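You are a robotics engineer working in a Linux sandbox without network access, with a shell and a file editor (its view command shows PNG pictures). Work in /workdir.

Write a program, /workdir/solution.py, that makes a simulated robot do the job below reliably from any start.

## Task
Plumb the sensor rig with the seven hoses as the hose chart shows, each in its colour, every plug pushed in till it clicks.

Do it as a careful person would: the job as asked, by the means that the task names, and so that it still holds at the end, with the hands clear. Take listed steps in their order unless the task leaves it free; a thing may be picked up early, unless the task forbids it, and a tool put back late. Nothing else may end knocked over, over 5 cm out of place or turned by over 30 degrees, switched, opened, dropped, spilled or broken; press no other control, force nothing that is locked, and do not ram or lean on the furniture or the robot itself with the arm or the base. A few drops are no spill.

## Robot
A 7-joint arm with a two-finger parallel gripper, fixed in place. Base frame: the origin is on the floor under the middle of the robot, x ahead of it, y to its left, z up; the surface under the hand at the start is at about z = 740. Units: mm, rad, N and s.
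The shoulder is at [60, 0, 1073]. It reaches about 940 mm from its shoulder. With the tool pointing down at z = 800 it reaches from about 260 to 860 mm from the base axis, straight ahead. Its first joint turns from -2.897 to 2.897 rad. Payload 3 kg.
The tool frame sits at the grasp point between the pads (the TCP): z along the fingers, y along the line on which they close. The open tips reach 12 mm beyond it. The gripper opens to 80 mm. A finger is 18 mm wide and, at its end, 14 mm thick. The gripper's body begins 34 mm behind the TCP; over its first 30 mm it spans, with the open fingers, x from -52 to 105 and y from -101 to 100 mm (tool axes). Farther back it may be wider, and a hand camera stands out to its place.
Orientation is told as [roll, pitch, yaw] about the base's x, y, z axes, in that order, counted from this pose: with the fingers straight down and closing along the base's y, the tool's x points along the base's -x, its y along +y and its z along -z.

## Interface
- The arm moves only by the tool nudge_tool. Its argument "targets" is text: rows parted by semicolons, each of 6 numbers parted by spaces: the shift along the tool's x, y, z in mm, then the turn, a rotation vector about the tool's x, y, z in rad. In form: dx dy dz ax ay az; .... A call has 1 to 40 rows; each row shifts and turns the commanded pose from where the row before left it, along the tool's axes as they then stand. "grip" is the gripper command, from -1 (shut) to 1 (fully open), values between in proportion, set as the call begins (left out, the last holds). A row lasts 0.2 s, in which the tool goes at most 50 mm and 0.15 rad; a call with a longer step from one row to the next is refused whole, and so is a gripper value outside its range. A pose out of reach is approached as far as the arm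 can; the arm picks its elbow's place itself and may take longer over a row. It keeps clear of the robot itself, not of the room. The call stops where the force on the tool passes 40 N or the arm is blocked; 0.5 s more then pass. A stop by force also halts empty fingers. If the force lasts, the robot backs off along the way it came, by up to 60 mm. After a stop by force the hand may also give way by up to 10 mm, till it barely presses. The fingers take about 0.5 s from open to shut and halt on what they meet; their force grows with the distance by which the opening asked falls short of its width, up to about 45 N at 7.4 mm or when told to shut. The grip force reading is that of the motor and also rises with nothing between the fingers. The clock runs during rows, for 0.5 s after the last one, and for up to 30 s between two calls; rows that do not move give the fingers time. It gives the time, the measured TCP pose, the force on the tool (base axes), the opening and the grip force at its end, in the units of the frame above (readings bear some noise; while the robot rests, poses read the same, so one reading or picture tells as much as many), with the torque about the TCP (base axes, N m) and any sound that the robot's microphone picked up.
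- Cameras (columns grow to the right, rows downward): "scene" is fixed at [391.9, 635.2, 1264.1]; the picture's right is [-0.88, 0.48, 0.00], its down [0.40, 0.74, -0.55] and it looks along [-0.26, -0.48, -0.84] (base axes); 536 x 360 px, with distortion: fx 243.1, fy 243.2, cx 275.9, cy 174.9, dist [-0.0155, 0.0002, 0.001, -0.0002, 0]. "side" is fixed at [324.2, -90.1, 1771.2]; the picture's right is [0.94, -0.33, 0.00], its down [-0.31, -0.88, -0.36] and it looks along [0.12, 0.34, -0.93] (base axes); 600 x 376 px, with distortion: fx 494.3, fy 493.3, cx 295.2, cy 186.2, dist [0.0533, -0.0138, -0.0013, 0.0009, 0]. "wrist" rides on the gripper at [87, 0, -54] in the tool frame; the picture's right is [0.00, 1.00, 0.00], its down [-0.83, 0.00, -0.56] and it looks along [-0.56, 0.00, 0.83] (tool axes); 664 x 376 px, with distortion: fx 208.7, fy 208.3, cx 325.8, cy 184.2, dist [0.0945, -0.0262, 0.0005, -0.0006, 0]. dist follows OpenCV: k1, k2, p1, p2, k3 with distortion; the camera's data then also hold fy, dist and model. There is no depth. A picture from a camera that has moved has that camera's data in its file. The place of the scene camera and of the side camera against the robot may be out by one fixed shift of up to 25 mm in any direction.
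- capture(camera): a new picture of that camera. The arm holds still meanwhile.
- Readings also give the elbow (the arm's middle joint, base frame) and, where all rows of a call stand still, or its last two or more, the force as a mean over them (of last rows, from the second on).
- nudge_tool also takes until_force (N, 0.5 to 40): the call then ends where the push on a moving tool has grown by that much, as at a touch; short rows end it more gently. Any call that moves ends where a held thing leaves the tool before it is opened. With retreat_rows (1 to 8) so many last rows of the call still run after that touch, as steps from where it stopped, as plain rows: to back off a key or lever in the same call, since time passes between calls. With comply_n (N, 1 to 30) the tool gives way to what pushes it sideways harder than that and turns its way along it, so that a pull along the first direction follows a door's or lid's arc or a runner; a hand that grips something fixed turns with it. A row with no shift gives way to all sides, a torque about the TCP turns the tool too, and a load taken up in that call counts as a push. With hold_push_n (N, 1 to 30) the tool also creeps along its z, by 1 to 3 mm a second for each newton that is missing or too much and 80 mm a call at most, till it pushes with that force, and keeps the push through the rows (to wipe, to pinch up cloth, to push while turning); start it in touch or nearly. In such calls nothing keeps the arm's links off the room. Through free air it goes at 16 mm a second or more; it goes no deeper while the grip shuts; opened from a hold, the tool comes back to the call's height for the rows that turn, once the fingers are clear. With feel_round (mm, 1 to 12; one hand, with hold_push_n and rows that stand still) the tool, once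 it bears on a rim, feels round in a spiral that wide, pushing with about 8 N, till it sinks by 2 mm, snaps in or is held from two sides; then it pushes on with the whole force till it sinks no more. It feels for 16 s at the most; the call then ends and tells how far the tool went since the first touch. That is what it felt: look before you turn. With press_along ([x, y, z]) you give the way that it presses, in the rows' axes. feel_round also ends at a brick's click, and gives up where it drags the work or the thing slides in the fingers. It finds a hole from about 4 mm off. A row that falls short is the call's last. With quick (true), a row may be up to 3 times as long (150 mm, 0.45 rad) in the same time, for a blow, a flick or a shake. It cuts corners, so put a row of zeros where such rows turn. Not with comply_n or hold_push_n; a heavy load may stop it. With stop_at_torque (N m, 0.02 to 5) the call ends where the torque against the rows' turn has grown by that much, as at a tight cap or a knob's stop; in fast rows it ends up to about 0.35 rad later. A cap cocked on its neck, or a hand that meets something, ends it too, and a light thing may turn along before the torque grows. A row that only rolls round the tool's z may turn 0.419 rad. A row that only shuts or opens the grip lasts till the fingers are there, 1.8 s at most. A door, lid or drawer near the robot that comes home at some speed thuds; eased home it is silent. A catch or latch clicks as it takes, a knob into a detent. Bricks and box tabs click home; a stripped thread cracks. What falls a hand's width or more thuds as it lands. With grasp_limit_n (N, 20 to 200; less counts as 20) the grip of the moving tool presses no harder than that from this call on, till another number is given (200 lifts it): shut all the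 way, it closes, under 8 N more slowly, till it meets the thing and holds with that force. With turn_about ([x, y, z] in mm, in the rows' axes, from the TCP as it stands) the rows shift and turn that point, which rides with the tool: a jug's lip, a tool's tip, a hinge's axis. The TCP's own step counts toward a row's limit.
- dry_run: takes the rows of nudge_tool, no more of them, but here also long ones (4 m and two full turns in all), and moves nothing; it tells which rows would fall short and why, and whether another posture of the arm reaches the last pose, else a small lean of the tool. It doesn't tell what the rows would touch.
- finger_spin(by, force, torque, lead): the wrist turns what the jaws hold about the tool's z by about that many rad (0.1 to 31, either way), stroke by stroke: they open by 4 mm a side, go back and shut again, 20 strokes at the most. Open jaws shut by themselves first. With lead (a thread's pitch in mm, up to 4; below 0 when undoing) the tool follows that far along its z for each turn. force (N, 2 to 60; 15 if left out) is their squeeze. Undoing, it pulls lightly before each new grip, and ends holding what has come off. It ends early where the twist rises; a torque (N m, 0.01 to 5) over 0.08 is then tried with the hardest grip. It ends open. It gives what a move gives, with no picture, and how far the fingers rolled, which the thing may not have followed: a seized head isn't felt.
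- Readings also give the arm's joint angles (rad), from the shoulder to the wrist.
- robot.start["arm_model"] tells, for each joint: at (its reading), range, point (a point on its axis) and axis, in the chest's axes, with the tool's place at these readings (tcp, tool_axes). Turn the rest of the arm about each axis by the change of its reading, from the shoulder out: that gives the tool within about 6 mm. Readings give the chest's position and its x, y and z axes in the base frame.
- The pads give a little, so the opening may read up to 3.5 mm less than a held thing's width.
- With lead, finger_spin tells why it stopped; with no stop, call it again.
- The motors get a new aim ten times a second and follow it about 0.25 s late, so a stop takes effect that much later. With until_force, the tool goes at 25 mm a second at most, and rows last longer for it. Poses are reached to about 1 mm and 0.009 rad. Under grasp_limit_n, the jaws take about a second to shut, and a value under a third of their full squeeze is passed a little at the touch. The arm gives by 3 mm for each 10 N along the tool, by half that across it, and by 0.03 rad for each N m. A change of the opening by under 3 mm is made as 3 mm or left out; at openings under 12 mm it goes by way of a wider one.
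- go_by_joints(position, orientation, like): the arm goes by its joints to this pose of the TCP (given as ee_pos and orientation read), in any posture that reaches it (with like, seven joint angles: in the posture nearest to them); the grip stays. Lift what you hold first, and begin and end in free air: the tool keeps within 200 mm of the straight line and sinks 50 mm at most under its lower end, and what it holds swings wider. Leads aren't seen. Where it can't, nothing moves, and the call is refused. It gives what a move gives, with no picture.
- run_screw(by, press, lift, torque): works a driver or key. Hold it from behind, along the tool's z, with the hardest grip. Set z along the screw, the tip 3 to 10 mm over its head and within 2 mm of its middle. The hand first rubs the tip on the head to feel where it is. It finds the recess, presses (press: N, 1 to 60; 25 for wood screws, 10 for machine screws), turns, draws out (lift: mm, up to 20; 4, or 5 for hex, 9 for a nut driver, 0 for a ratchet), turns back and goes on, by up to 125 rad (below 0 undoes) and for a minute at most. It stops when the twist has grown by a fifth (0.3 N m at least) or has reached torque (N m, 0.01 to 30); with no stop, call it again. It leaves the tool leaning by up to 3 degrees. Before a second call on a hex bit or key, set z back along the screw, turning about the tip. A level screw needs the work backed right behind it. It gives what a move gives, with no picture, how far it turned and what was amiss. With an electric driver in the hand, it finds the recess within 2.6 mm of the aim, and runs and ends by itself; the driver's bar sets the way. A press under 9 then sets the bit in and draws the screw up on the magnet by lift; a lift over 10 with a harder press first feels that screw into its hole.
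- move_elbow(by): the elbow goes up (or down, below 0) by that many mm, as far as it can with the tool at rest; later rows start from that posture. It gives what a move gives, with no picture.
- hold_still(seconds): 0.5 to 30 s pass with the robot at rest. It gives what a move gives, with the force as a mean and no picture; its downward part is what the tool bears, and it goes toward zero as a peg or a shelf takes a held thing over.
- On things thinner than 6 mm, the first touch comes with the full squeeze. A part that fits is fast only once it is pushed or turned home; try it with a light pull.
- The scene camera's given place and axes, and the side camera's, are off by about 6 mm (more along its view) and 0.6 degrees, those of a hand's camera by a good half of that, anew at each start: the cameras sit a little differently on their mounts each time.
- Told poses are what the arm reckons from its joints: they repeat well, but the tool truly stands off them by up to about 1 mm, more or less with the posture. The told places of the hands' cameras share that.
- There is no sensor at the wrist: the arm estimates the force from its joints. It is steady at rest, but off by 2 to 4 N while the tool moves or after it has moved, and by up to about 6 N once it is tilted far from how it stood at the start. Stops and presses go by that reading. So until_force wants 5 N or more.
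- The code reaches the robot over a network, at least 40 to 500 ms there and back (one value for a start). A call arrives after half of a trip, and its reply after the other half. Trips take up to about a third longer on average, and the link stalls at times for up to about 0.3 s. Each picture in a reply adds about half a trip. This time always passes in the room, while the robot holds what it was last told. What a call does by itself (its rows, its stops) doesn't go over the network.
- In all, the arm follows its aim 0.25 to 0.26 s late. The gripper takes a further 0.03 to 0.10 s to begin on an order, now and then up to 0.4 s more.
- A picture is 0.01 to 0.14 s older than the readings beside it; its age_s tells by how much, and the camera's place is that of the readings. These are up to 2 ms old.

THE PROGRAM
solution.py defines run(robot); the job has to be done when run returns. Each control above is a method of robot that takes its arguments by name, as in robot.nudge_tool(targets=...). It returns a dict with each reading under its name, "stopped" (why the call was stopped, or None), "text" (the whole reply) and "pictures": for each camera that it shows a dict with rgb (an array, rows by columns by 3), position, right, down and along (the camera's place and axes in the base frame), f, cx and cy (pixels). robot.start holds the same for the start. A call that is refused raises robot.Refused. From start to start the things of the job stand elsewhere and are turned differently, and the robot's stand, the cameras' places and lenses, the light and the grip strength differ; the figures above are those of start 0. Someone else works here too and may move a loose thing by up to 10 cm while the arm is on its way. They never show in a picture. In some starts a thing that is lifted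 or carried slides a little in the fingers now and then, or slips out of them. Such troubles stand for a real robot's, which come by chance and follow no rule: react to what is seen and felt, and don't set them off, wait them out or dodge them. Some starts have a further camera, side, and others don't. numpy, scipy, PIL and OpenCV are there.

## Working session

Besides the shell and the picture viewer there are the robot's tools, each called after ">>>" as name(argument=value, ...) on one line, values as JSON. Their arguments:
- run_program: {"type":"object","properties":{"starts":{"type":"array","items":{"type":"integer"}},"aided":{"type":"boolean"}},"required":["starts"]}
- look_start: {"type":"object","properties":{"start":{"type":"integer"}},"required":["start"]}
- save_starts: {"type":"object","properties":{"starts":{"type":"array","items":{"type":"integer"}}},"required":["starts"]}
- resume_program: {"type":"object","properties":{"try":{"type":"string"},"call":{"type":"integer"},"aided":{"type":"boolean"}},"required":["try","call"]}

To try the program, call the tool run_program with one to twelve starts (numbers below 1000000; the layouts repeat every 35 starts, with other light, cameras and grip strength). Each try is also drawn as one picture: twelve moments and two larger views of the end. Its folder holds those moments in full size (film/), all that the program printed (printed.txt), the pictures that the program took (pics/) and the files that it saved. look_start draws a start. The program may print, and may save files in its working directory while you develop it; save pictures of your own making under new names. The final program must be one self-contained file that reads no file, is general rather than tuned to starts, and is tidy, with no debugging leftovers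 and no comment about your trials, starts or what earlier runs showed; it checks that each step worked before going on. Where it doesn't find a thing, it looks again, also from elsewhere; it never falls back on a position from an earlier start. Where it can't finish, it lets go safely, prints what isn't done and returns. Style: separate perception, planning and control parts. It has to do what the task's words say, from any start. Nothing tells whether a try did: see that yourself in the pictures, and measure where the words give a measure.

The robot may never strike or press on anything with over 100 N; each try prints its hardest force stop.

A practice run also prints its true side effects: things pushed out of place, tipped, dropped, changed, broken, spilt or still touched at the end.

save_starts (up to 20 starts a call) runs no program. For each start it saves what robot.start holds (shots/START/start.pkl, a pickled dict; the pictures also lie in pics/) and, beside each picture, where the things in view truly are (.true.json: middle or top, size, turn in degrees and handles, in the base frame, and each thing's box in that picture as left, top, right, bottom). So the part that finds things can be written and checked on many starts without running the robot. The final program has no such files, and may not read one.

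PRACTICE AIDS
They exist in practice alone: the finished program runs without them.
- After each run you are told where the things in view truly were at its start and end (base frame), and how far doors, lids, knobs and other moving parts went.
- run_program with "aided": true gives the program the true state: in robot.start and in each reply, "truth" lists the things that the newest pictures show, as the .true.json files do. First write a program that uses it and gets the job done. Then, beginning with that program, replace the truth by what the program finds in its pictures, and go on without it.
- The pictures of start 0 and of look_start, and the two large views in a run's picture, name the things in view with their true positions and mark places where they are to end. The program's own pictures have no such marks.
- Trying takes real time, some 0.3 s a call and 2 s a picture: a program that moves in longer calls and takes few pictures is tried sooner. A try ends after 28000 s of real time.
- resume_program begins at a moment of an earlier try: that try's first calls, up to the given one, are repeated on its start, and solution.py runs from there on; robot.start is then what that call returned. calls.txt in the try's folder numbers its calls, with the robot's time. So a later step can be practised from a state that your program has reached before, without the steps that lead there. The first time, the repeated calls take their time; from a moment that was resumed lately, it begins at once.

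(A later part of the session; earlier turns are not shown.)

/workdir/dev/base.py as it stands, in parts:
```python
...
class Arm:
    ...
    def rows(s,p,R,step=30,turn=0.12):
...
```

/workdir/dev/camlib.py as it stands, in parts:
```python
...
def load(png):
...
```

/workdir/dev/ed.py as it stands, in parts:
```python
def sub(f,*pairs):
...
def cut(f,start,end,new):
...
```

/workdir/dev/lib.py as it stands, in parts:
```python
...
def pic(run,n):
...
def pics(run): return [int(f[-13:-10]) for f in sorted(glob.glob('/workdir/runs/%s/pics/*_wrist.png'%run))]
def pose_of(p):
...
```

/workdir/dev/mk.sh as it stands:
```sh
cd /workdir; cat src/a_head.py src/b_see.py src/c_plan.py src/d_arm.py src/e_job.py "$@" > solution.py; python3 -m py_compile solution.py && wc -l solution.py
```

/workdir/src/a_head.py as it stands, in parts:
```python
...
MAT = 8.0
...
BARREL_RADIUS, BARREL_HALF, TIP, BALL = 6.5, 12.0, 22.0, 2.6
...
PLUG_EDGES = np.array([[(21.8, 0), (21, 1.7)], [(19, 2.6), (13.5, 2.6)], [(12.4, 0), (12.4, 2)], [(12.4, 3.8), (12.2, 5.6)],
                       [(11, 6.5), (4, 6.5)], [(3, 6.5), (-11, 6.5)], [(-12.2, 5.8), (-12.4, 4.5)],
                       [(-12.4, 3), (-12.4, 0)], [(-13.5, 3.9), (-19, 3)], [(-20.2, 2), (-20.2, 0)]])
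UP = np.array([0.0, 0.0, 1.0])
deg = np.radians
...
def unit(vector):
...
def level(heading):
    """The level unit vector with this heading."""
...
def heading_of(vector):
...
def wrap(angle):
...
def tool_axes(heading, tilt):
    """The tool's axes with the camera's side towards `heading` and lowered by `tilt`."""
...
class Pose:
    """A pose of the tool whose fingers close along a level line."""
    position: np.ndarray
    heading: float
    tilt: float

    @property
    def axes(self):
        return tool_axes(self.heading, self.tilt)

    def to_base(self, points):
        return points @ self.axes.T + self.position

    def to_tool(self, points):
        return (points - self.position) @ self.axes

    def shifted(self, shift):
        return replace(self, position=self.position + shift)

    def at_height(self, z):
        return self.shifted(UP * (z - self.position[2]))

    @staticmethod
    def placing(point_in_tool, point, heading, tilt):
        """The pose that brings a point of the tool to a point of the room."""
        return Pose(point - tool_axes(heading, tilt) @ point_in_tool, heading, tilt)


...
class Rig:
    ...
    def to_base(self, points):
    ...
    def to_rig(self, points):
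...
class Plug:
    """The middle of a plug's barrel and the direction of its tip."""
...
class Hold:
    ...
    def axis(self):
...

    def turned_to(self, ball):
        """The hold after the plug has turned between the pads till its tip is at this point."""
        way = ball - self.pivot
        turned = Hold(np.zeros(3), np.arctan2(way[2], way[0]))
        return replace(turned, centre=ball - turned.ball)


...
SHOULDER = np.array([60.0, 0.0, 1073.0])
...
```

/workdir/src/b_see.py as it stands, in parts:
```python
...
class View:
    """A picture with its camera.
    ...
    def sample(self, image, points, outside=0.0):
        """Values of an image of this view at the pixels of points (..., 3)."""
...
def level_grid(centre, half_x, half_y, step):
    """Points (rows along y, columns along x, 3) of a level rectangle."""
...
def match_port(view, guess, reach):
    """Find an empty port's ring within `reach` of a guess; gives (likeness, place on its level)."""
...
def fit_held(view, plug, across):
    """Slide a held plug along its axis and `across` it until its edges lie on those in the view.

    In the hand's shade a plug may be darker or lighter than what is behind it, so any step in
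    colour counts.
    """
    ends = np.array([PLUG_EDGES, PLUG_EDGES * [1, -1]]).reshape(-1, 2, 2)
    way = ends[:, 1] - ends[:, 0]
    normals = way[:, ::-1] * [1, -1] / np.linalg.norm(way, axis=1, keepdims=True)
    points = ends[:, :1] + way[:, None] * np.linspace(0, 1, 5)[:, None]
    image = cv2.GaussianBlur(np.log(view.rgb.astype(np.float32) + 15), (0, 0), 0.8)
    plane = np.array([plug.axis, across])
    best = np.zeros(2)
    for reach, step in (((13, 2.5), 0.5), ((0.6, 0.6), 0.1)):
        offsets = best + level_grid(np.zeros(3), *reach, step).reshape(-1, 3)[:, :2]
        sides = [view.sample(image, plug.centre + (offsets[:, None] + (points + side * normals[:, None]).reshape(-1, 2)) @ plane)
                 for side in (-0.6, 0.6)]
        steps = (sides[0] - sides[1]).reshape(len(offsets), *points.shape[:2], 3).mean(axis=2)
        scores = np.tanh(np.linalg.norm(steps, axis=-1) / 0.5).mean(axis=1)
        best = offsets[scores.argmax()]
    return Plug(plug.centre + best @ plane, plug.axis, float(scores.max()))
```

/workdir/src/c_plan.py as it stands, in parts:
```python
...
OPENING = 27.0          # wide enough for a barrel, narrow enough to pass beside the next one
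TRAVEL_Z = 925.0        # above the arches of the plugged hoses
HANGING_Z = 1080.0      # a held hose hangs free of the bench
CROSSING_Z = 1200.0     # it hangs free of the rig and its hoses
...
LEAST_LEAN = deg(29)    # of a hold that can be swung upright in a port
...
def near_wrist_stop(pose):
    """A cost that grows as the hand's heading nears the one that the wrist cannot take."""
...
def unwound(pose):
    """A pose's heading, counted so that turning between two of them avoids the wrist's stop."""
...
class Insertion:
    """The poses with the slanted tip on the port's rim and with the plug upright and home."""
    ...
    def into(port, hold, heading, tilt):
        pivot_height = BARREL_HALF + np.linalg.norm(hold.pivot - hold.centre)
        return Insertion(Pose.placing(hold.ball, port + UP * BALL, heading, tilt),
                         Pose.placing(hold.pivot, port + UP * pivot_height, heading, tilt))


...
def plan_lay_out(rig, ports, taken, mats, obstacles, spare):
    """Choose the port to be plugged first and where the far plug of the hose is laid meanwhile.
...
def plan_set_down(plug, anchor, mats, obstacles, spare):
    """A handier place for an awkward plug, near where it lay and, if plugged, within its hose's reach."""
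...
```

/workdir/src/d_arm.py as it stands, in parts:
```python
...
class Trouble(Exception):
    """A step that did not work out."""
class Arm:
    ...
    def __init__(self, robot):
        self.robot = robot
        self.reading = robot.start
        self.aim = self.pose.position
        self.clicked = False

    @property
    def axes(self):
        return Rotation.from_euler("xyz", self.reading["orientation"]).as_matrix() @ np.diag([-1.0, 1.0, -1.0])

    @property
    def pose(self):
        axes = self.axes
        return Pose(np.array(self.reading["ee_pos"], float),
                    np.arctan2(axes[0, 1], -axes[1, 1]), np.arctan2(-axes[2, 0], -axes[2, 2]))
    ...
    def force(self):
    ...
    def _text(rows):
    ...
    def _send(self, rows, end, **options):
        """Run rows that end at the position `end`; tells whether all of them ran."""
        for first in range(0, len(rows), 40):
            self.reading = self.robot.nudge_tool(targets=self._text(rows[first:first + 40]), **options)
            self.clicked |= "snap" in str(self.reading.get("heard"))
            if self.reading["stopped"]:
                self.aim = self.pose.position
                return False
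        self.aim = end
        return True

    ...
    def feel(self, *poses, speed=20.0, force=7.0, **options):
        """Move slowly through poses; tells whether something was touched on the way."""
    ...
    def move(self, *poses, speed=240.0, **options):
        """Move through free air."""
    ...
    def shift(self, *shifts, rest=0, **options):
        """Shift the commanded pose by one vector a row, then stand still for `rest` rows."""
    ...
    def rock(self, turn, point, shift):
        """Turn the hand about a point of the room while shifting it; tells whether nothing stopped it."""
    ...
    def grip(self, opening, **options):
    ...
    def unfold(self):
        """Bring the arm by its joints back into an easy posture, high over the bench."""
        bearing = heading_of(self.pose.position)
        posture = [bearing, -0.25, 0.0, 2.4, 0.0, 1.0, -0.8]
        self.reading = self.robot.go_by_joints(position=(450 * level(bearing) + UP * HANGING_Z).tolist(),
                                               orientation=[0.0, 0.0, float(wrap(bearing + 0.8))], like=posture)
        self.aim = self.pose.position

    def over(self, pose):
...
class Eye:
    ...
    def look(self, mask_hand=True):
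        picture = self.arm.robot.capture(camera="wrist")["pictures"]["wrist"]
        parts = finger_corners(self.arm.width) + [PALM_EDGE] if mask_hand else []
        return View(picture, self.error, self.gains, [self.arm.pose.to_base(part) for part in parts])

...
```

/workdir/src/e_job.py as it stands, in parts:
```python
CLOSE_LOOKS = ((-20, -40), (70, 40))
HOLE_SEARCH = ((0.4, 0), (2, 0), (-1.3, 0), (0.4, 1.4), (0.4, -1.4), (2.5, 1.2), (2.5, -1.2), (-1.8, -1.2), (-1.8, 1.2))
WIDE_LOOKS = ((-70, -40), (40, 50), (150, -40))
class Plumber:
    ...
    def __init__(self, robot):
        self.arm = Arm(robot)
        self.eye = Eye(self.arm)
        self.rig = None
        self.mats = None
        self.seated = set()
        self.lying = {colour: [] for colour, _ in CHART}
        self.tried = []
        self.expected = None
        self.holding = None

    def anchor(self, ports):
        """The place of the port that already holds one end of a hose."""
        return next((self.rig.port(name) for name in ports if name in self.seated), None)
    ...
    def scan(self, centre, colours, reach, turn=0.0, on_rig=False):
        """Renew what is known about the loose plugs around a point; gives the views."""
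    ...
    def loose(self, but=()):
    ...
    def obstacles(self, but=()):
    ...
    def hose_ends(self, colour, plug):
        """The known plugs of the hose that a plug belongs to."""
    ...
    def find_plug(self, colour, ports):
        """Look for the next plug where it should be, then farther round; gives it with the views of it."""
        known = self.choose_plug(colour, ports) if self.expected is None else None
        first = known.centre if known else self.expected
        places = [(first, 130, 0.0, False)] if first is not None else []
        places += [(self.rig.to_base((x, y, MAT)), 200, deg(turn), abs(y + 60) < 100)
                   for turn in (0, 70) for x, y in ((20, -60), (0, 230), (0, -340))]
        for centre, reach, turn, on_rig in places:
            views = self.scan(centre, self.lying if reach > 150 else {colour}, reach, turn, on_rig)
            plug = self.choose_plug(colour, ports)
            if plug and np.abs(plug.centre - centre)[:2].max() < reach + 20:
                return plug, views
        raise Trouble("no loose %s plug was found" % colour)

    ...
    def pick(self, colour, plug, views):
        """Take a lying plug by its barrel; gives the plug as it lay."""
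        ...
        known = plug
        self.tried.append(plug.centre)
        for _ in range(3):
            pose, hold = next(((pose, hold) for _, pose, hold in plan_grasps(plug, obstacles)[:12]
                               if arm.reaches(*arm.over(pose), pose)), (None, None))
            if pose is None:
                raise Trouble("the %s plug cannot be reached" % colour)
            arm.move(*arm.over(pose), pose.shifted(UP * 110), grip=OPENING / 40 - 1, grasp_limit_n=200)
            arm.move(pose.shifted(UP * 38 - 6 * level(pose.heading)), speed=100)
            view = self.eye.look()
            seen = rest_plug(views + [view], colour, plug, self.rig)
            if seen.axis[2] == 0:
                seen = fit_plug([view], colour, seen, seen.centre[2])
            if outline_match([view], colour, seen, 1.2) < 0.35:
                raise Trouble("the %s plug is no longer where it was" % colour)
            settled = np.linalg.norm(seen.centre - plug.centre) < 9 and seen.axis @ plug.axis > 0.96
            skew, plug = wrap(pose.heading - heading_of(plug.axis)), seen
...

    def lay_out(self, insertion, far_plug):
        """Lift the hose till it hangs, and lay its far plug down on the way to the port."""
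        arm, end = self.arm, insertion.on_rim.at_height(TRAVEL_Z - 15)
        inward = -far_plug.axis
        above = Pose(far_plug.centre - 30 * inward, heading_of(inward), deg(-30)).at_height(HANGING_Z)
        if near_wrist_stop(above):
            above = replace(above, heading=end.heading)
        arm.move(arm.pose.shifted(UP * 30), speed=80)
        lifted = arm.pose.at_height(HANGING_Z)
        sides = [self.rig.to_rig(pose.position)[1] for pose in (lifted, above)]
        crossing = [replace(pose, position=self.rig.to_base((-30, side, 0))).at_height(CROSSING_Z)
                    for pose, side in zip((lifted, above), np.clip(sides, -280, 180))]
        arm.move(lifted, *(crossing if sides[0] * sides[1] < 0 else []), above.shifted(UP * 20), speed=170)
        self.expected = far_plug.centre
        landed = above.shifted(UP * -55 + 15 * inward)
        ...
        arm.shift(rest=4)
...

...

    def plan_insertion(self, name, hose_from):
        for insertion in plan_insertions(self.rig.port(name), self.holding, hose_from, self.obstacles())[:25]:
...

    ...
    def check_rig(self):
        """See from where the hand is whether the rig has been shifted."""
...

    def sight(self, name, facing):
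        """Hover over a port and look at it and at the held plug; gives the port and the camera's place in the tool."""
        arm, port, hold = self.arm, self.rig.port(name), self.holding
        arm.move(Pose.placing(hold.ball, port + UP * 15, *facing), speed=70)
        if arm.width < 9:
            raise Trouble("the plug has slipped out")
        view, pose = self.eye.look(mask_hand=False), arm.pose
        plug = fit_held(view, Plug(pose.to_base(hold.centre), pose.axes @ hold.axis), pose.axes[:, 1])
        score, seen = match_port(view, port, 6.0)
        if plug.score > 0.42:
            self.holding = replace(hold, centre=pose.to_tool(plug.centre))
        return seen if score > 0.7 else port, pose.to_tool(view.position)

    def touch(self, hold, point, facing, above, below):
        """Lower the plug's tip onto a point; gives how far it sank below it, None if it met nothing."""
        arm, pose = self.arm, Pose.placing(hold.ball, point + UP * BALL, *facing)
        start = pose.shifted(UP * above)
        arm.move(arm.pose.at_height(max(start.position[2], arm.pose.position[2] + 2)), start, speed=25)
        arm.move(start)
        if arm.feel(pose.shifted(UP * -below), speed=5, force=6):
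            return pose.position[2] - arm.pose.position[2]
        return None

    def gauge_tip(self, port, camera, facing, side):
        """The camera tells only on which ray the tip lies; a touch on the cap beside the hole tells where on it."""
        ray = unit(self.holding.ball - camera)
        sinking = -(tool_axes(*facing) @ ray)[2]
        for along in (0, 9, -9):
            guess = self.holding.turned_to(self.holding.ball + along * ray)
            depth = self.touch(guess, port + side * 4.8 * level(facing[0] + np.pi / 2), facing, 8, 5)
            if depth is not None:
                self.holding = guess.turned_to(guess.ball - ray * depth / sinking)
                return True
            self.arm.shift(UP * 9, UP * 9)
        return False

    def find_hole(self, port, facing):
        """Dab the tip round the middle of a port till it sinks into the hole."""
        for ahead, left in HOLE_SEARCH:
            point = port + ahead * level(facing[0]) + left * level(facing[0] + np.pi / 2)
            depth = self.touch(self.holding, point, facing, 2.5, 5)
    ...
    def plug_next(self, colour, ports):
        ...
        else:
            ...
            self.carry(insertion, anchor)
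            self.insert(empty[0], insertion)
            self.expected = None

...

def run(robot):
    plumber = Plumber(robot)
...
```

View /workdir/view/a.png

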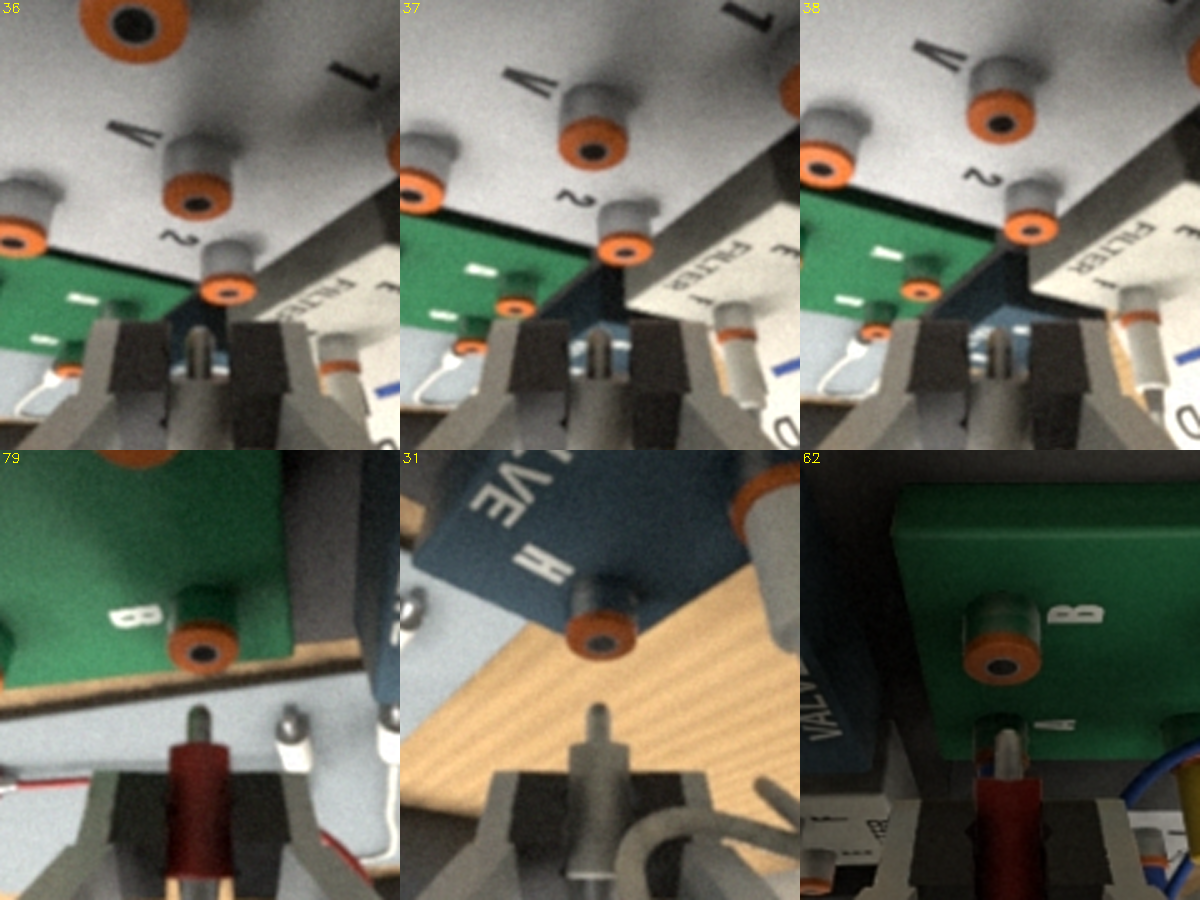

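```bash
cd /workdir && cp -r src src_016 && cat > /tmp/e.py <<'E'
exec(open('/workdir/dev/ed.py').read())
sub('b_see.py','for reach, step in (((13, 2.5), 0.5)','for reach, step in (((21, 2.5), 0.5)')
sub('d_arm.py',
'''        self.clicked = False

''','''        self.clicked = False
        self.popped = False

    def note(self, reading):
        self.reading = reading
        self.clicked |= "snap" in str(reading.get("heard"))
        self.popped |= "pop" in str(reading.get("heard"))
        return reading

''',
'''            self.reading = self.robot.nudge_tool(targets=self._text(rows[first:first + 40]), **options)
            self.clicked |= "snap" in str(self.reading.get("heard"))
            if self.reading["stopped"]:''','''            if self.note(self.robot.nudge_tool(targets=self._text(rows[first:first + 40]), **options))["stopped"]:''',
'''        self.reading = self.robot.go_by_joints(position=(450 * level(bearing) + UP * HANGING_Z).tolist(),
                                               orientation=[0.0, 0.0, float(wrap(bearing + 0.8))], like=posture)
        self.aim = self.pose.position
''','''        self.note(self.robot.go_by_joints(position=(450 * level(bearing) + UP * HANGING_Z).tolist(),
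                                          orientation=[0.0, 0.0, float(wrap(bearing + 0.8))], like=posture))
        self.aim = self.pose.position

    @property
    def skew(self):
        """How far the shoulder has turned away from the hand."""
        return abs(wrap(self.reading["joint angles"][0] - heading_of(self.pose.position - 207 * self.axes[:, 2] - SHOULDER)))

    def raise_elbow(self):
        """The elbow wanders off to a side as the hand turns, which brings joints to their stops."""
        if self.skew > 0.35:
            self.note(self.robot.move_elbow(by=250))

    def withdraw(self):
        """Rise from among the hoses, backing out from under any that has caught on the hand."""
        for ahead, left in ((-35, 0), (-35, 0), (0, 45), (0, -90), (90, 45)):
            here = self.pose
            if here.position[2] > TRAVEL_Z - 20 or not self.feel(here.at_height(TRAVEL_Z), speed=25, force=9):
                return
            here = self.pose.shifted(UP * -6)
            self.feel(here, here.shifted(ahead * level(here.heading) + left * level(here.heading + np.pi / 2)), speed=25)
        raise Trouble("the hand is caught in the hoses")
''',
'''        picture = self.arm.robot.capture(camera="wrist")["pictures"]["wrist"]''',
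'''        picture = self.arm.note(self.arm.robot.capture(camera="wrist"))["pictures"]["wrist"]''')
sub('e_job.py',
'''HOLE_SEARCH = ((0.4, 0), (2, 0), (-1.3, 0), (0.4, 1.4), (0.4, -1.4), (2.5, 1.2), (2.5, -1.2), (-1.8, -1.2), (-1.8, 1.2))''',
'''HOLE_SEARCH = ((0.7, 0), (2.4, 0), (-1.1, 0), (0.7, 1.6), (0.7, -1.6), (-1.6, -1.5), (-1.6, 1.5), (3.2, 1.4), (3.2, -1.4))''')
cut('e_job.py','    def lay_out(self','    def plan_insertion(','''    def lift(self, *poses):
        """Raise a hose slowly, so that a snag shows before it pulls on the rig."""
        if self.arm.feel(*poses, speed=25, force=10) and self.arm.feel(poses[-1], speed=25, force=10):
            raise Trouble("the hose is snagged")

    def check_hold(self):
        if self.arm.width < 9:
            raise Trouble("the plug has slipped out")

    def lay_out(self, insertion, far_plug):
        """Lift the hose till it hangs, and lay its far plug down on the way to the port."""
        arm, end = self.arm, insertion.on_rim.at_height(TRAVEL_Z - 15)
        inward = -far_plug.axis
        above = Pose(far_plug.centre - 30 * inward, heading_of(inward), deg(-30)).at_height(HANGING_Z)
        if near_wrist_stop(above):
            above = replace(above, heading=end.heading)
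        lifted = arm.pose.at_height(HANGING_Z)
        self.lift(lifted)
        self.check_hold()
        sides = [self.rig.to_rig(pose.position)[1] for pose in (lifted, above)]
        crossing = [replace(pose, position=self.rig.to_base((-30, side, 0))).at_height(CROSSING_Z)
                    for pose, side in zip((lifted, above), np.clip(sides, -280, 180))]
        arm.move(*(crossing if sides[0] * sides[1] < 0 else []), above.shifted(UP * 20), speed=170)
        self.expected = far_plug.centre
        arm.raise_elbow()
        arm.shift(rest=4)
        self.check_hold()
        landed = above.shifted(UP * -55 + 15 * inward)
        toppled = replace(above.shifted(UP * -125 + 100 * inward), tilt=0.0)
        arm.move(above, landed, toppled, end, speed=100)

    def carry(self, goal, anchor):
        """Swing the free plug round the plugged end of its hose, which trails behind the hand, to above a goal."""
        arm, here, end = self.arm, self.arm.pose, goal.at_height(TRAVEL_Z - 15)
        outset, target = ((pose.position - anchor) * [1, 1, 0] for pose in (here, end))
        turn = unwound(end) - unwound(here)
        swing = turn + wrap(heading_of(target) - heading_of(outset) - turn)
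        first, last = (min(140, np.linalg.norm(way)) for way in (outset, target))
        way = [Pose(anchor + radius * level(heading_of(outset) + part * swing), unwound(here) + part * turn,
                    here.tilt + part * (end.tilt - here.tilt)).at_height(TRAVEL_Z + rise)
               for part, radius, rise in ((0.0, first, 10), (0.25, 80, 70), (0.5, 60, 90), (0.75, 70, 75), (1.0, last, 20))]
        self.lift(here.shifted(UP * 30 - 10 * unit(outset)), way[0])
        self.check_hold()
        arm.move(*way[1:], end, speed=160)

    def set_down(self, ports):
        """Lay the held plug on a handy spot and let go."""
        arm, hold, anchor = self.arm, self.holding, self.anchor(ports)
        place = plan_set_down(self.taken, anchor, self.mats, self.obstacles(), self.loose())
        pose = Pose.placing(hold.centre, place.centre, heading_of(place.axis), -np.clip(hold.lean, deg(-15), deg(40)))
        if anchor is None:
            self.lift(arm.pose.at_height(max(TRAVEL_Z + 60, arm.pose.position[2])))
            arm.move(pose.at_height(arm.pose.position[2]), speed=160)
        else:
            self.carry(pose, anchor)
        arm.raise_elbow()
        arm.move(pose.shifted(UP * 40), speed=100)
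        arm.feel(pose.shifted(UP * -MAT), speed=20)
        arm.grip(OPENING)
        self.holding, self.expected = None, place.centre
        arm.withdraw()

    # ---- plugging in ----

''')
cut('e_job.py','    def sight(self','def run(robot)','''    def sight(self, name, facing):
        """Hover over a port and look at it and at the held plug; gives the port and the camera's place in the tool."""
        arm, port, hold = self.arm, self.rig.port(name), self.holding
        arm.move(Pose.placing(hold.ball, port + UP * 17, *facing), speed=70)
        self.check_hold()
        view, pose = self.eye.look(mask_hand=False), arm.pose
        plug = fit_held(view, Plug(pose.to_base(hold.centre), pose.axes @ hold.axis), pose.axes[:, 1])
        score, seen = match_port(view, port, 6.0)
        if plug.score > 0.42:
            self.holding = replace(hold, centre=pose.to_tool(plug.centre))
        if not self.holding.sound:
            raise Trouble("the plug has slid in the fingers")
        return seen if score > 0.7 else port, pose.to_tool(view.position)

    def touch(self, hold, point, facing, above, below):
        """Lower the plug's tip onto a point; gives how far it sank below it, None if it met nothing."""
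        arm, pose = self.arm, Pose.placing(hold.ball, point + UP * BALL, *facing)
        start = pose.shifted(UP * above)
        arm.move(arm.pose.at_height(max(start.position[2], arm.pose.position[2] + 2)), start, speed=25)
        arm.move(start)
        if arm.feel(pose.shifted(UP * -below), speed=5, force=6):
            return pose.position[2] - arm.pose.position[2]
        return None

    def gauge_tip(self, port, camera, facing, side):
        """The camera tells only on which ray the tip lies; a touch on the cap beside the hole tells where on it.

        Gives how far from its supposed place the tip was found.
        """
        ball = self.holding.ball
        ray = unit(ball - camera)
        sinking = -(tool_axes(*facing) @ ray)[2]
        for along in (0, -9, 9):
            guess = self.holding.turned_to(ball + along * ray)
            depth = self.touch(guess, port + side * 4.8 * level(facing[0] + np.pi / 2), facing, 8, 5)
            if depth is not None:
                self.holding = guess.turned_to(guess.ball - ray * np.clip(depth / sinking, -7, 7))
                return np.linalg.norm(self.holding.ball - ball)
            self.arm.shift(UP * 9, UP * 9)
        raise Trouble("the plug's tip was not felt")

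    def find_hole(self, port, facing):
        """Dab the tip round the middle of a port till it sinks into the hole, and press it in lightly."""
        rim = 0.0
        for ahead, left in HOLE_SEARCH:
            point = port + ahead * level(facing[0]) + left * level(facing[0] + np.pi / 2)
            depth = self.touch(self.holding, point, facing, 2.5, 5)
            if depth is None or depth < -2:
                return False
            if depth - rim > 1.15:
                self.arm.shift(UP * -np.clip(2.2 - depth + rim, 0.2, 1.0))
                return True
            rim = min(rim, 0.7 * depth)
        return False

    def swing(self, way):
        """With the tip in the hole and a light grip, shift the hand so that the plug turns between the pads."""
        arm = self.arm
        arm.shift(rest=1, grip=-1, grasp_limit_n=20)
        arm.shift(*[way / 12 - UP * 0.1] * 12, until_force=14)
        arm.shift(rest=1, grip=-1, grasp_limit_n=200)

    def push(self, port, heading, lowest):
        """Push the plug down, rocking it a little and easing any force across it; tells if it clicked."""
        arm, leaning = self.arm, np.zeros(3)
        arm.shift(*[UP * -1.25] * 4)
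        for turn, angle in enumerate((0, 1, 2, 2.5, 3, 3, 3.5, 3.5, 3.5, 0)):
            if arm.clicked or arm.pose.position[2] < lowest:
                break
            across = (arm.force - arm.force.clip(-2, 2)) * [1, 1, 0]
            down = np.clip(0.3 * (23 + 0.7 * turn - arm.force[2]), 0, 3)
            wanted = deg(angle) * level(heading + turn * np.pi / 2)
            if not arm.rock(wanted - leaning, port, (0.1 * across).clip(-0.6, 0.6) - UP * down):
                break
            leaning = wanted
        return arm.clicked

    def push_home(self, port, facing):
        """Swing the plug upright and push it; if it sticks, try it leaning more one way, then the other."""
        arm, hold, axes = self.arm, self.holding, tool_axes(*facing)
        self.holding = hold.turned_to(hold.pivot + axes.T @ -UP * np.linalg.norm(hold.ball - hold.pivot))
        lowest = Insertion.into(port, self.holding, *facing).home.position[2] - 5
        upright = 1.05 * (axes @ (hold.ball - hold.pivot)) @ level(facing[0])
        arm.clicked = False
        for way in (upright, -4.5, 9.5):
            self.swing(way * level(facing[0]))
            if self.push(port, facing[0], lowest) or arm.pose.position[2] < lowest:
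                break
            arm.shift(*[UP * 0.15 * (arm.force[2] - 5)] * 2)
        return arm.clicked

    def insert(self, name, insertion):
        arm, facing = self.arm, (insertion.home.heading, insertion.home.tilt)
        self.check_hold()
        arm.raise_elbow()
        self.check_rig()
        for side in (1, -1, 1, -1):
            port, camera = self.sight(name, facing)
            if self.gauge_tip(port, camera, facing, side) < 4.5 and self.find_hole(port, facing):
                if self.push_home(port, facing):
                    break
                arm.shift(*[UP * 3] * 6)
                raise Trouble("the plug did not click into port %s" % name)
            arm.shift(*[UP * 5] * 3)
        else:
            raise Trouble("the hole of port %s was not found" % name)
        self.seated.add(name)
        self.holding = None
        arm.shift(UP * 0.15 * arm.force[2], UP * 0.15 * arm.force[2])
        arm.grip(22)
        arm.withdraw()

    # ---- the job ----

    def plug_next(self, colour, ports):
        """Plug in one more end of a hose."""
        empty = [name for name in ports if name not in self.seated]
        anchor = self.anchor(ports)
        self.arm.raise_elbow()
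        if self.arm.skew > 0.8:
            self.arm.unfold()
        plug = self.taken = self.pick(colour, *self.find_plug(colour, ports))
        if anchor is None:
            ends = self.hose_ends(colour, plug)
            self.lying[colour] = [other for other in self.lying[colour] if not any(other is end for end in ends)]
        if self.holding.lean < LEAST_LEAN or plug.axis[2] != 0:
            self.set_down(ports)
        elif anchor is None:
            _, name, far_plug = plan_lay_out(self.rig, ports, plug, self.mats, self.obstacles(), self.loose())
            insertion = self.plan_insertion(name, far_plug.centre)
            self.lay_out(insertion, far_plug)
            self.insert(name, insertion)
        else:
            insertion = self.plan_insertion(empty[0], anchor)
            self.carry(insertion.on_rim, anchor)
            self.expected = None
            self.insert(empty[0], insertion)

    def let_go(self, ports):
        """Lay down whatever is held, and raise the hand."""
        arm = self.arm
        try:
            if self.holding and arm.width > 5:
                self.set_down(ports)
            arm.grip(OPENING)
            arm.withdraw()
        except Trouble:
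            arm.grip(OPENING)
            arm.shift(*[UP * 5] * 30, until_force=15)
            arm.unfold()
        self.holding = None

    def plumb(self, colour, ports):
        self.expected, self.tried = None, []
        for _ in range(7):
            if self.seated.issuperset(ports):
                return
            try:
                self.plug_next(colour, ports)
            except Trouble as trouble:
                print("%s hose %s-%s: %s" % (colour, *ports, trouble))
                self.let_go(ports)


''')
sub('e_job.py','''            self.expected = None
            self.insert(empty[0], insertion)''','''            self.insert(empty[0], insertion)''',
'''        self.holding = None

    def anchor''','''        self.holding = None
        self.taken = None

    def anchor''',
'''self.scan(centre, self.lying if reach > 150 else {colour}, reach, turn, on_rig)''','''self.scan(centre, [colour], reach, turn, on_rig)''',
'''            arm.move(pose.shifted(UP * 38 - 6''','''            arm.raise_elbow()
            arm.move(pose.shifted(UP * 38 - 6''')
sub('a_head.py','''    def turned_to(self, ball):''','''    @property
    def sound(self):
        """Whether the barrel sticks out far enough to be plugged in, and is still held firmly."""
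        return -1.5 < (self.centre - self.pivot) @ self.axis and self.centre @ self.axis < 17

    def turned_to(self, ball):''')
sub('c_plan.py','''pivot_height = BARREL_HALF + np.linalg.norm(hold.pivot - hold.centre)''','''pivot_height = BARREL_HALF + (hold.centre - hold.pivot) @ hold.axis''')
E
python3 /tmp/e.py && cat /tmp/t4.py | head -40
```

```text
exec(open('/workdir/dev/lib.py').read())
T=[]
cases=[('015_start0',27,'G',35),('015_start0',37,'V',45),('015_start0',47,'C',45),('015_start0',52,'C',40),('015_start0',67,'4',45),('015_start5',15,'G',45)]
C={}
for run,k,name,lean in cases:
    if run not in C: C[run]=calib(run)
    rig,e,g=C[run]; p=pic(run,pics(run)[k]); v=View(p,e,g); pose=pose_of(p)
    hold=grasp(Plug(np.zeros(3),level(0)),deg(lean))[1]; across=pose.axes[:,1]
    pl=fit_held(v,Plug(pose.to_base(hold.centre),pose.axes@hold.axis),across); sc,seen=match_port(v,rig.port(name),5.)
    x0,y0,S=276,150,5; im=cv2.resize(bgr(p['rgb'])[y0:y0+120,x0:x0+80],None,fx=S,fy=S,interpolation=cv2.INTER_CUBIC)
    px=lambda P:((v.project(np.array(P))-[x0,y0]+0.5)*S).round().astype(np.int32)
    for s in (1,-1):
        for a,b in PLUG_EDGES: cv2.polylines(im,[px([pl.centre+q[0]*pl.axis+s*q[1]*across for q in (a,b)])],False,(0,255,0),1)
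    for r in (3.2,7.5): cv2.polylines(im,[px([seen+r*level(a) for a in np.linspace(0,6.28,30)])],True,(255,255,0),1)
    T.append(im); print(e[:3],np.degrees(e[3:]),rig.origin,pose.to_tool(pl.centre),pose.to_tool(seen))
cv2.imwrite('view/a.png',np.vstack([np.hstack(T[:3]),np.hstack(T[3:])]))
```

```bash
cd /workdir && cat >> dev/lib.py <<'E'
def dec(x):
    if isinstance(x,tuple) and len(x)==2 and isinstance(x[0],str) and isinstance(x[1],dict):
        o=object.__new__(globals()[x[0]]); o.__dict__.update({k:dec(v) for k,v in x[1].items()}); return o
    if isinstance(x,list): return [dec(y) for y in x]
    if isinstance(x,dict): return {k:dec(v) for k,v in x.items()}
    return x
def state(run,call,tag): return dec(pickle.load(open('/workdir/runs/%s/state_%04d_%s.pkl'%(run,call,tag),'rb')))
E
cat > /tmp/t5.py <<'E'
exec(open('/workdir/dev/lib.py').read())
import re
for run in sys.argv[1:]:
    L=open('/workdir/runs/%s/log.txt'%run).read(); P=pics(run); out=[]
    for m in re.finditer(r'>> insert \[(\w).*?call (\d+)\n(?:(?!>> ).*\n)*?.*? sight slide (\S+) .*?score (\S+).* pic (\d+)',L):
        s=state(run,int(m[2]),'insert'); p=pic(run,P[int(m[5])]); v=View(p,s['error'],s['gains']); pose=pose_of(p); h=s['st']['holding']
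        g=Plug(pose.to_base(h.centre),pose.axes@h.axis); f=fit_held(v,g,pose.axes[:,1])
        out.append('%s:%s/%s>%.1f/%.2f'%(m[1],m[3],m[4],(f.centre-g.centre)@g.axis,f.score))
    print(run,' '.join(out))
E
python3 /tmp/t5.py 016_start0 016_start5 016_start10 016_start12 016_start19
```

```text
016_start0 G:0.4/0.62>0.8/0.63 F:-0.8/0.61>0.1/0.61 H:-0.3/0.59>0.1/0.59 V:-0.3/0.63>0.3/0.63 A:-2.1/0.86>-1.6/0.86 A:0.2/0.68>0.7/0.69 4:2.6/0.68>3.1/0.67 4:-1.5/0.75>-0.9/0.75 C:-0.7/0.80>-0.0/0.80 2:-3.3/0.76>-2.7/0.76 1:-0.9/0.76>-0.5/0.76 B:-0.1/0.87>-0.1/0.87
016_start5 G:-0.2/0.65>0.8/0.65 F:-0.8/0.62>-0.2/0.60 H:0.7/0.54>0.9/0.53 V:-1.6/0.59>-0.7/0.59 A:-1.2/0.72>0.3/0.69 4:-7.4/0.70>-6.6/0.68 C:-1.1/0.74>-0.3/0.73 2:-3.3/0.70>-2.5/0.70 1:-2.1/0.80>-1.4/0.80 B:11.2/0.61>11.5/0.61
016_start10 G:-0.3/0.49>0.2/0.48 F:-0.9/0.56>-0.5/0.57 H:-2.1/0.48>-1.1/0.50 V:-2.3/0.46>-1.5/0.47
016_start12 G:0.7/0.57>2.1/0.56 F:0.0/0.64>0.4/0.63 H:0.3/0.53>1.1/0.50 V:0.1/0.53>0.1/0.51 A:-0.5/0.81>-0.1/0.81 4:-0.6/0.80>0.3/0.79 C:-0.2/0.60>0.0/0.59 2:0.9/0.65>1.2/0.66 1:-1.0/0.80>-0.1/0.80 B:-2.8/0.86>-2.0/0.85 3:-1.3/0.83>-0.5/0.82
016_start19 G:-1.9/0.50>-0.3/0.49 F:-0.4/0.60>0.5/0.60 H:-0.2/0.49>0.1/0.49 H:-1.5/0.50>-0.8/0.48 V:10.8/0.48>-16.4/0.60 V:0.1/0.44>17.7/0.44 C:-1.5/0.73>-0.7/0.73 2:-2.4/0.64>-1.6/0.61 B:-2.1/0.89>-1.0/0.89 B:-1.3/0.81>-0.4/0.81
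```

```bash
cd /workdir && python3 dev/crop.py 016_start19 276 150 376 300 3 4 43 15 25 31 016_start10:15 016_start10:25 016_start12:25 016_start5:26
```

```text
(no output)
```

View /workdir/view/a.png

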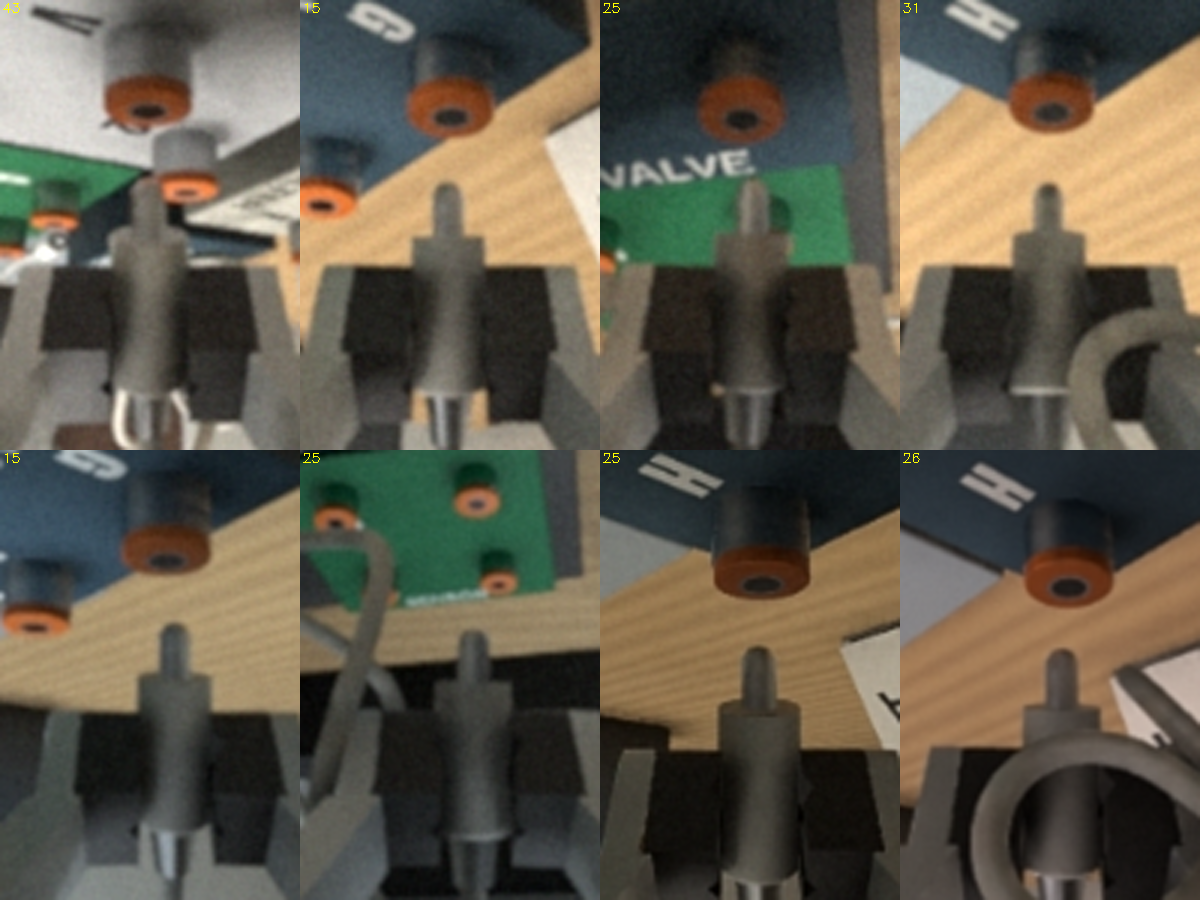

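```bash
cd /workdir && cat > /tmp/t6.py <<'E'
exec(open('/workdir/dev/lib.py').read())
import re
def maps(view,plug,across):
    ends = np.array([PLUG_EDGES, PLUG_EDGES * [1, -1]]).reshape(-1, 2, 2)
    way = ends[:, 1] - ends[:, 0]
    normals = way[:, ::-1] * [1, -1] / np.linalg.norm(way, axis=1, keepdims=True)
    points = ends[:, :1] + way[:, None] * np.linspace(0, 1, 5)[:, None]
    image = cv2.GaussianBlur(np.log(view.rgb.astype(np.float32) + 15), (0, 0), 0.8)
    plane = np.array([plug.axis, across])
    offsets = level_grid(np.zeros(3), 21,2.5, 0.5).reshape(-1, 3)[:, :2]
    sides = [view.sample(image, plug.centre + (offsets[:, None] + (points + side * normals[:, None]).reshape(-1, 2)) @ plane) for side in (-0.6, 0.6)]
    steps = (sides[0] - sides[1]).reshape(len(offsets), *points.shape[:2], 3).mean(axis=2)
    e = np.tanh(np.linalg.norm(steps, axis=-1) / 0.5).mean(axis=1)
    al=np.arange(-10,10.1,2); inner=np.array([[(a,c) for c in (-4,-2,0,2,4)] for a in al])
    v=view.sample(image, plug.centre+(offsets[:,None]+inner.reshape(-1,2))@plane).reshape(len(offsets),len(al),5,3)
    r=np.tanh(np.linalg.norm(np.diff(v,axis=1),axis=-1)/0.5).mean(axis=(1,2))
    return offsets,e,r
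D=[]
for run in sys.argv[1:]:
    L=open('/workdir/runs/%s/log.txt'%run).read(); P=pics(run)
    for m in re.finditer(r'>> insert \[(\w).*?call (\d+)\n(?:(?!>> ).*\n)*?.*? sight slide (\S+) .*?score (\S+).* pic (\d+)',L):
        s=state(run,int(m[2]),'insert'); h=s['st']['holding']; M=[]
        for k in (0,-1):
            p=pic(run,P[int(m[5])+k]); v=View(p,s['error'],s['gains']); pose=pose_of(p)
            M.append(maps(v,Plug(pose.to_base(h.centre),pose.axes@h.axis),pose.axes[:,1]))
        t=float(m[3]); t=-16.4 if t==10.8 else t+0.7
        D.append((run[-2:]+m[1],t,M))
for two in (0,1):
  for k in (0,0.5,1,1.5):
    mg=[]
    for n,t,M in D:
        o=M[0][0]; sc=np.mean([e-k*r for _,e,r in M[:1+two]],axis=0); near=np.abs(o[:,0]-t)<2.5
        mg.append((sc[near].max()-sc[~near].max(),n,sc[near].max()))
    mg.sort(); print(two,k,' '.join('%s %.2f(%.2f)'%(n,m,s) for m,n,s in mg[:6]),'min %.2f'%min(s for _,_,s in mg))
E
python3 /tmp/t6.py 016_start0 016_start5 016_start10 016_start12 016_start19
```

```text
0 0 19V -0.02(0.42) 12H 0.01(0.49) 19G 0.03(0.48) 12V 0.03(0.50) 10V 0.03(0.47) 19H 0.04(0.48) min 0.42
0 0.5 19V 0.02(0.31) 19G 0.03(0.35) 19H 0.03(0.36) 192 0.04(0.37) 12H 0.04(0.40) 12V 0.05(0.39) min 0.31
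0 1 t5H 0.01(0.17) 19H 0.02(0.24) 192 0.02(0.13) 19G 0.03(0.23) 19V 0.05(0.21) 12V 0.06(0.29) min 0.13
0 1.5 t5H -0.04(-0.01) 192 0.00(-0.11) 19H 0.01(0.12) 19G 0.03(0.10) 12F 0.04(0.15) 19V 0.04(0.10) min -0.11
1 0 10V -0.03(0.45) 19V -0.01(0.39) 12V 0.03(0.51) t5V 0.07(0.55) 19V 0.08(0.57) 19H 0.09(0.46) min 0.39
1 0.5 19V 0.04(0.29) 10V 0.05(0.33) t5H 0.08(0.27) 19H 0.09(0.31) 12V 0.12(0.41) 19G 0.14(0.35) min 0.27
1 1 t5H 0.02(0.10) 19V 0.04(0.20) 19H 0.08(0.17) 10V 0.12(0.22) 12V 0.13(0.31) 19G 0.14(0.23) min 0.10
1 1.5 t5H -0.03(-0.07) 19V 0.04(0.11) 19H 0.08(0.03) 10V 0.13(0.10) 19G 0.14(0.11) 12V 0.15(0.21) min -0.07
```

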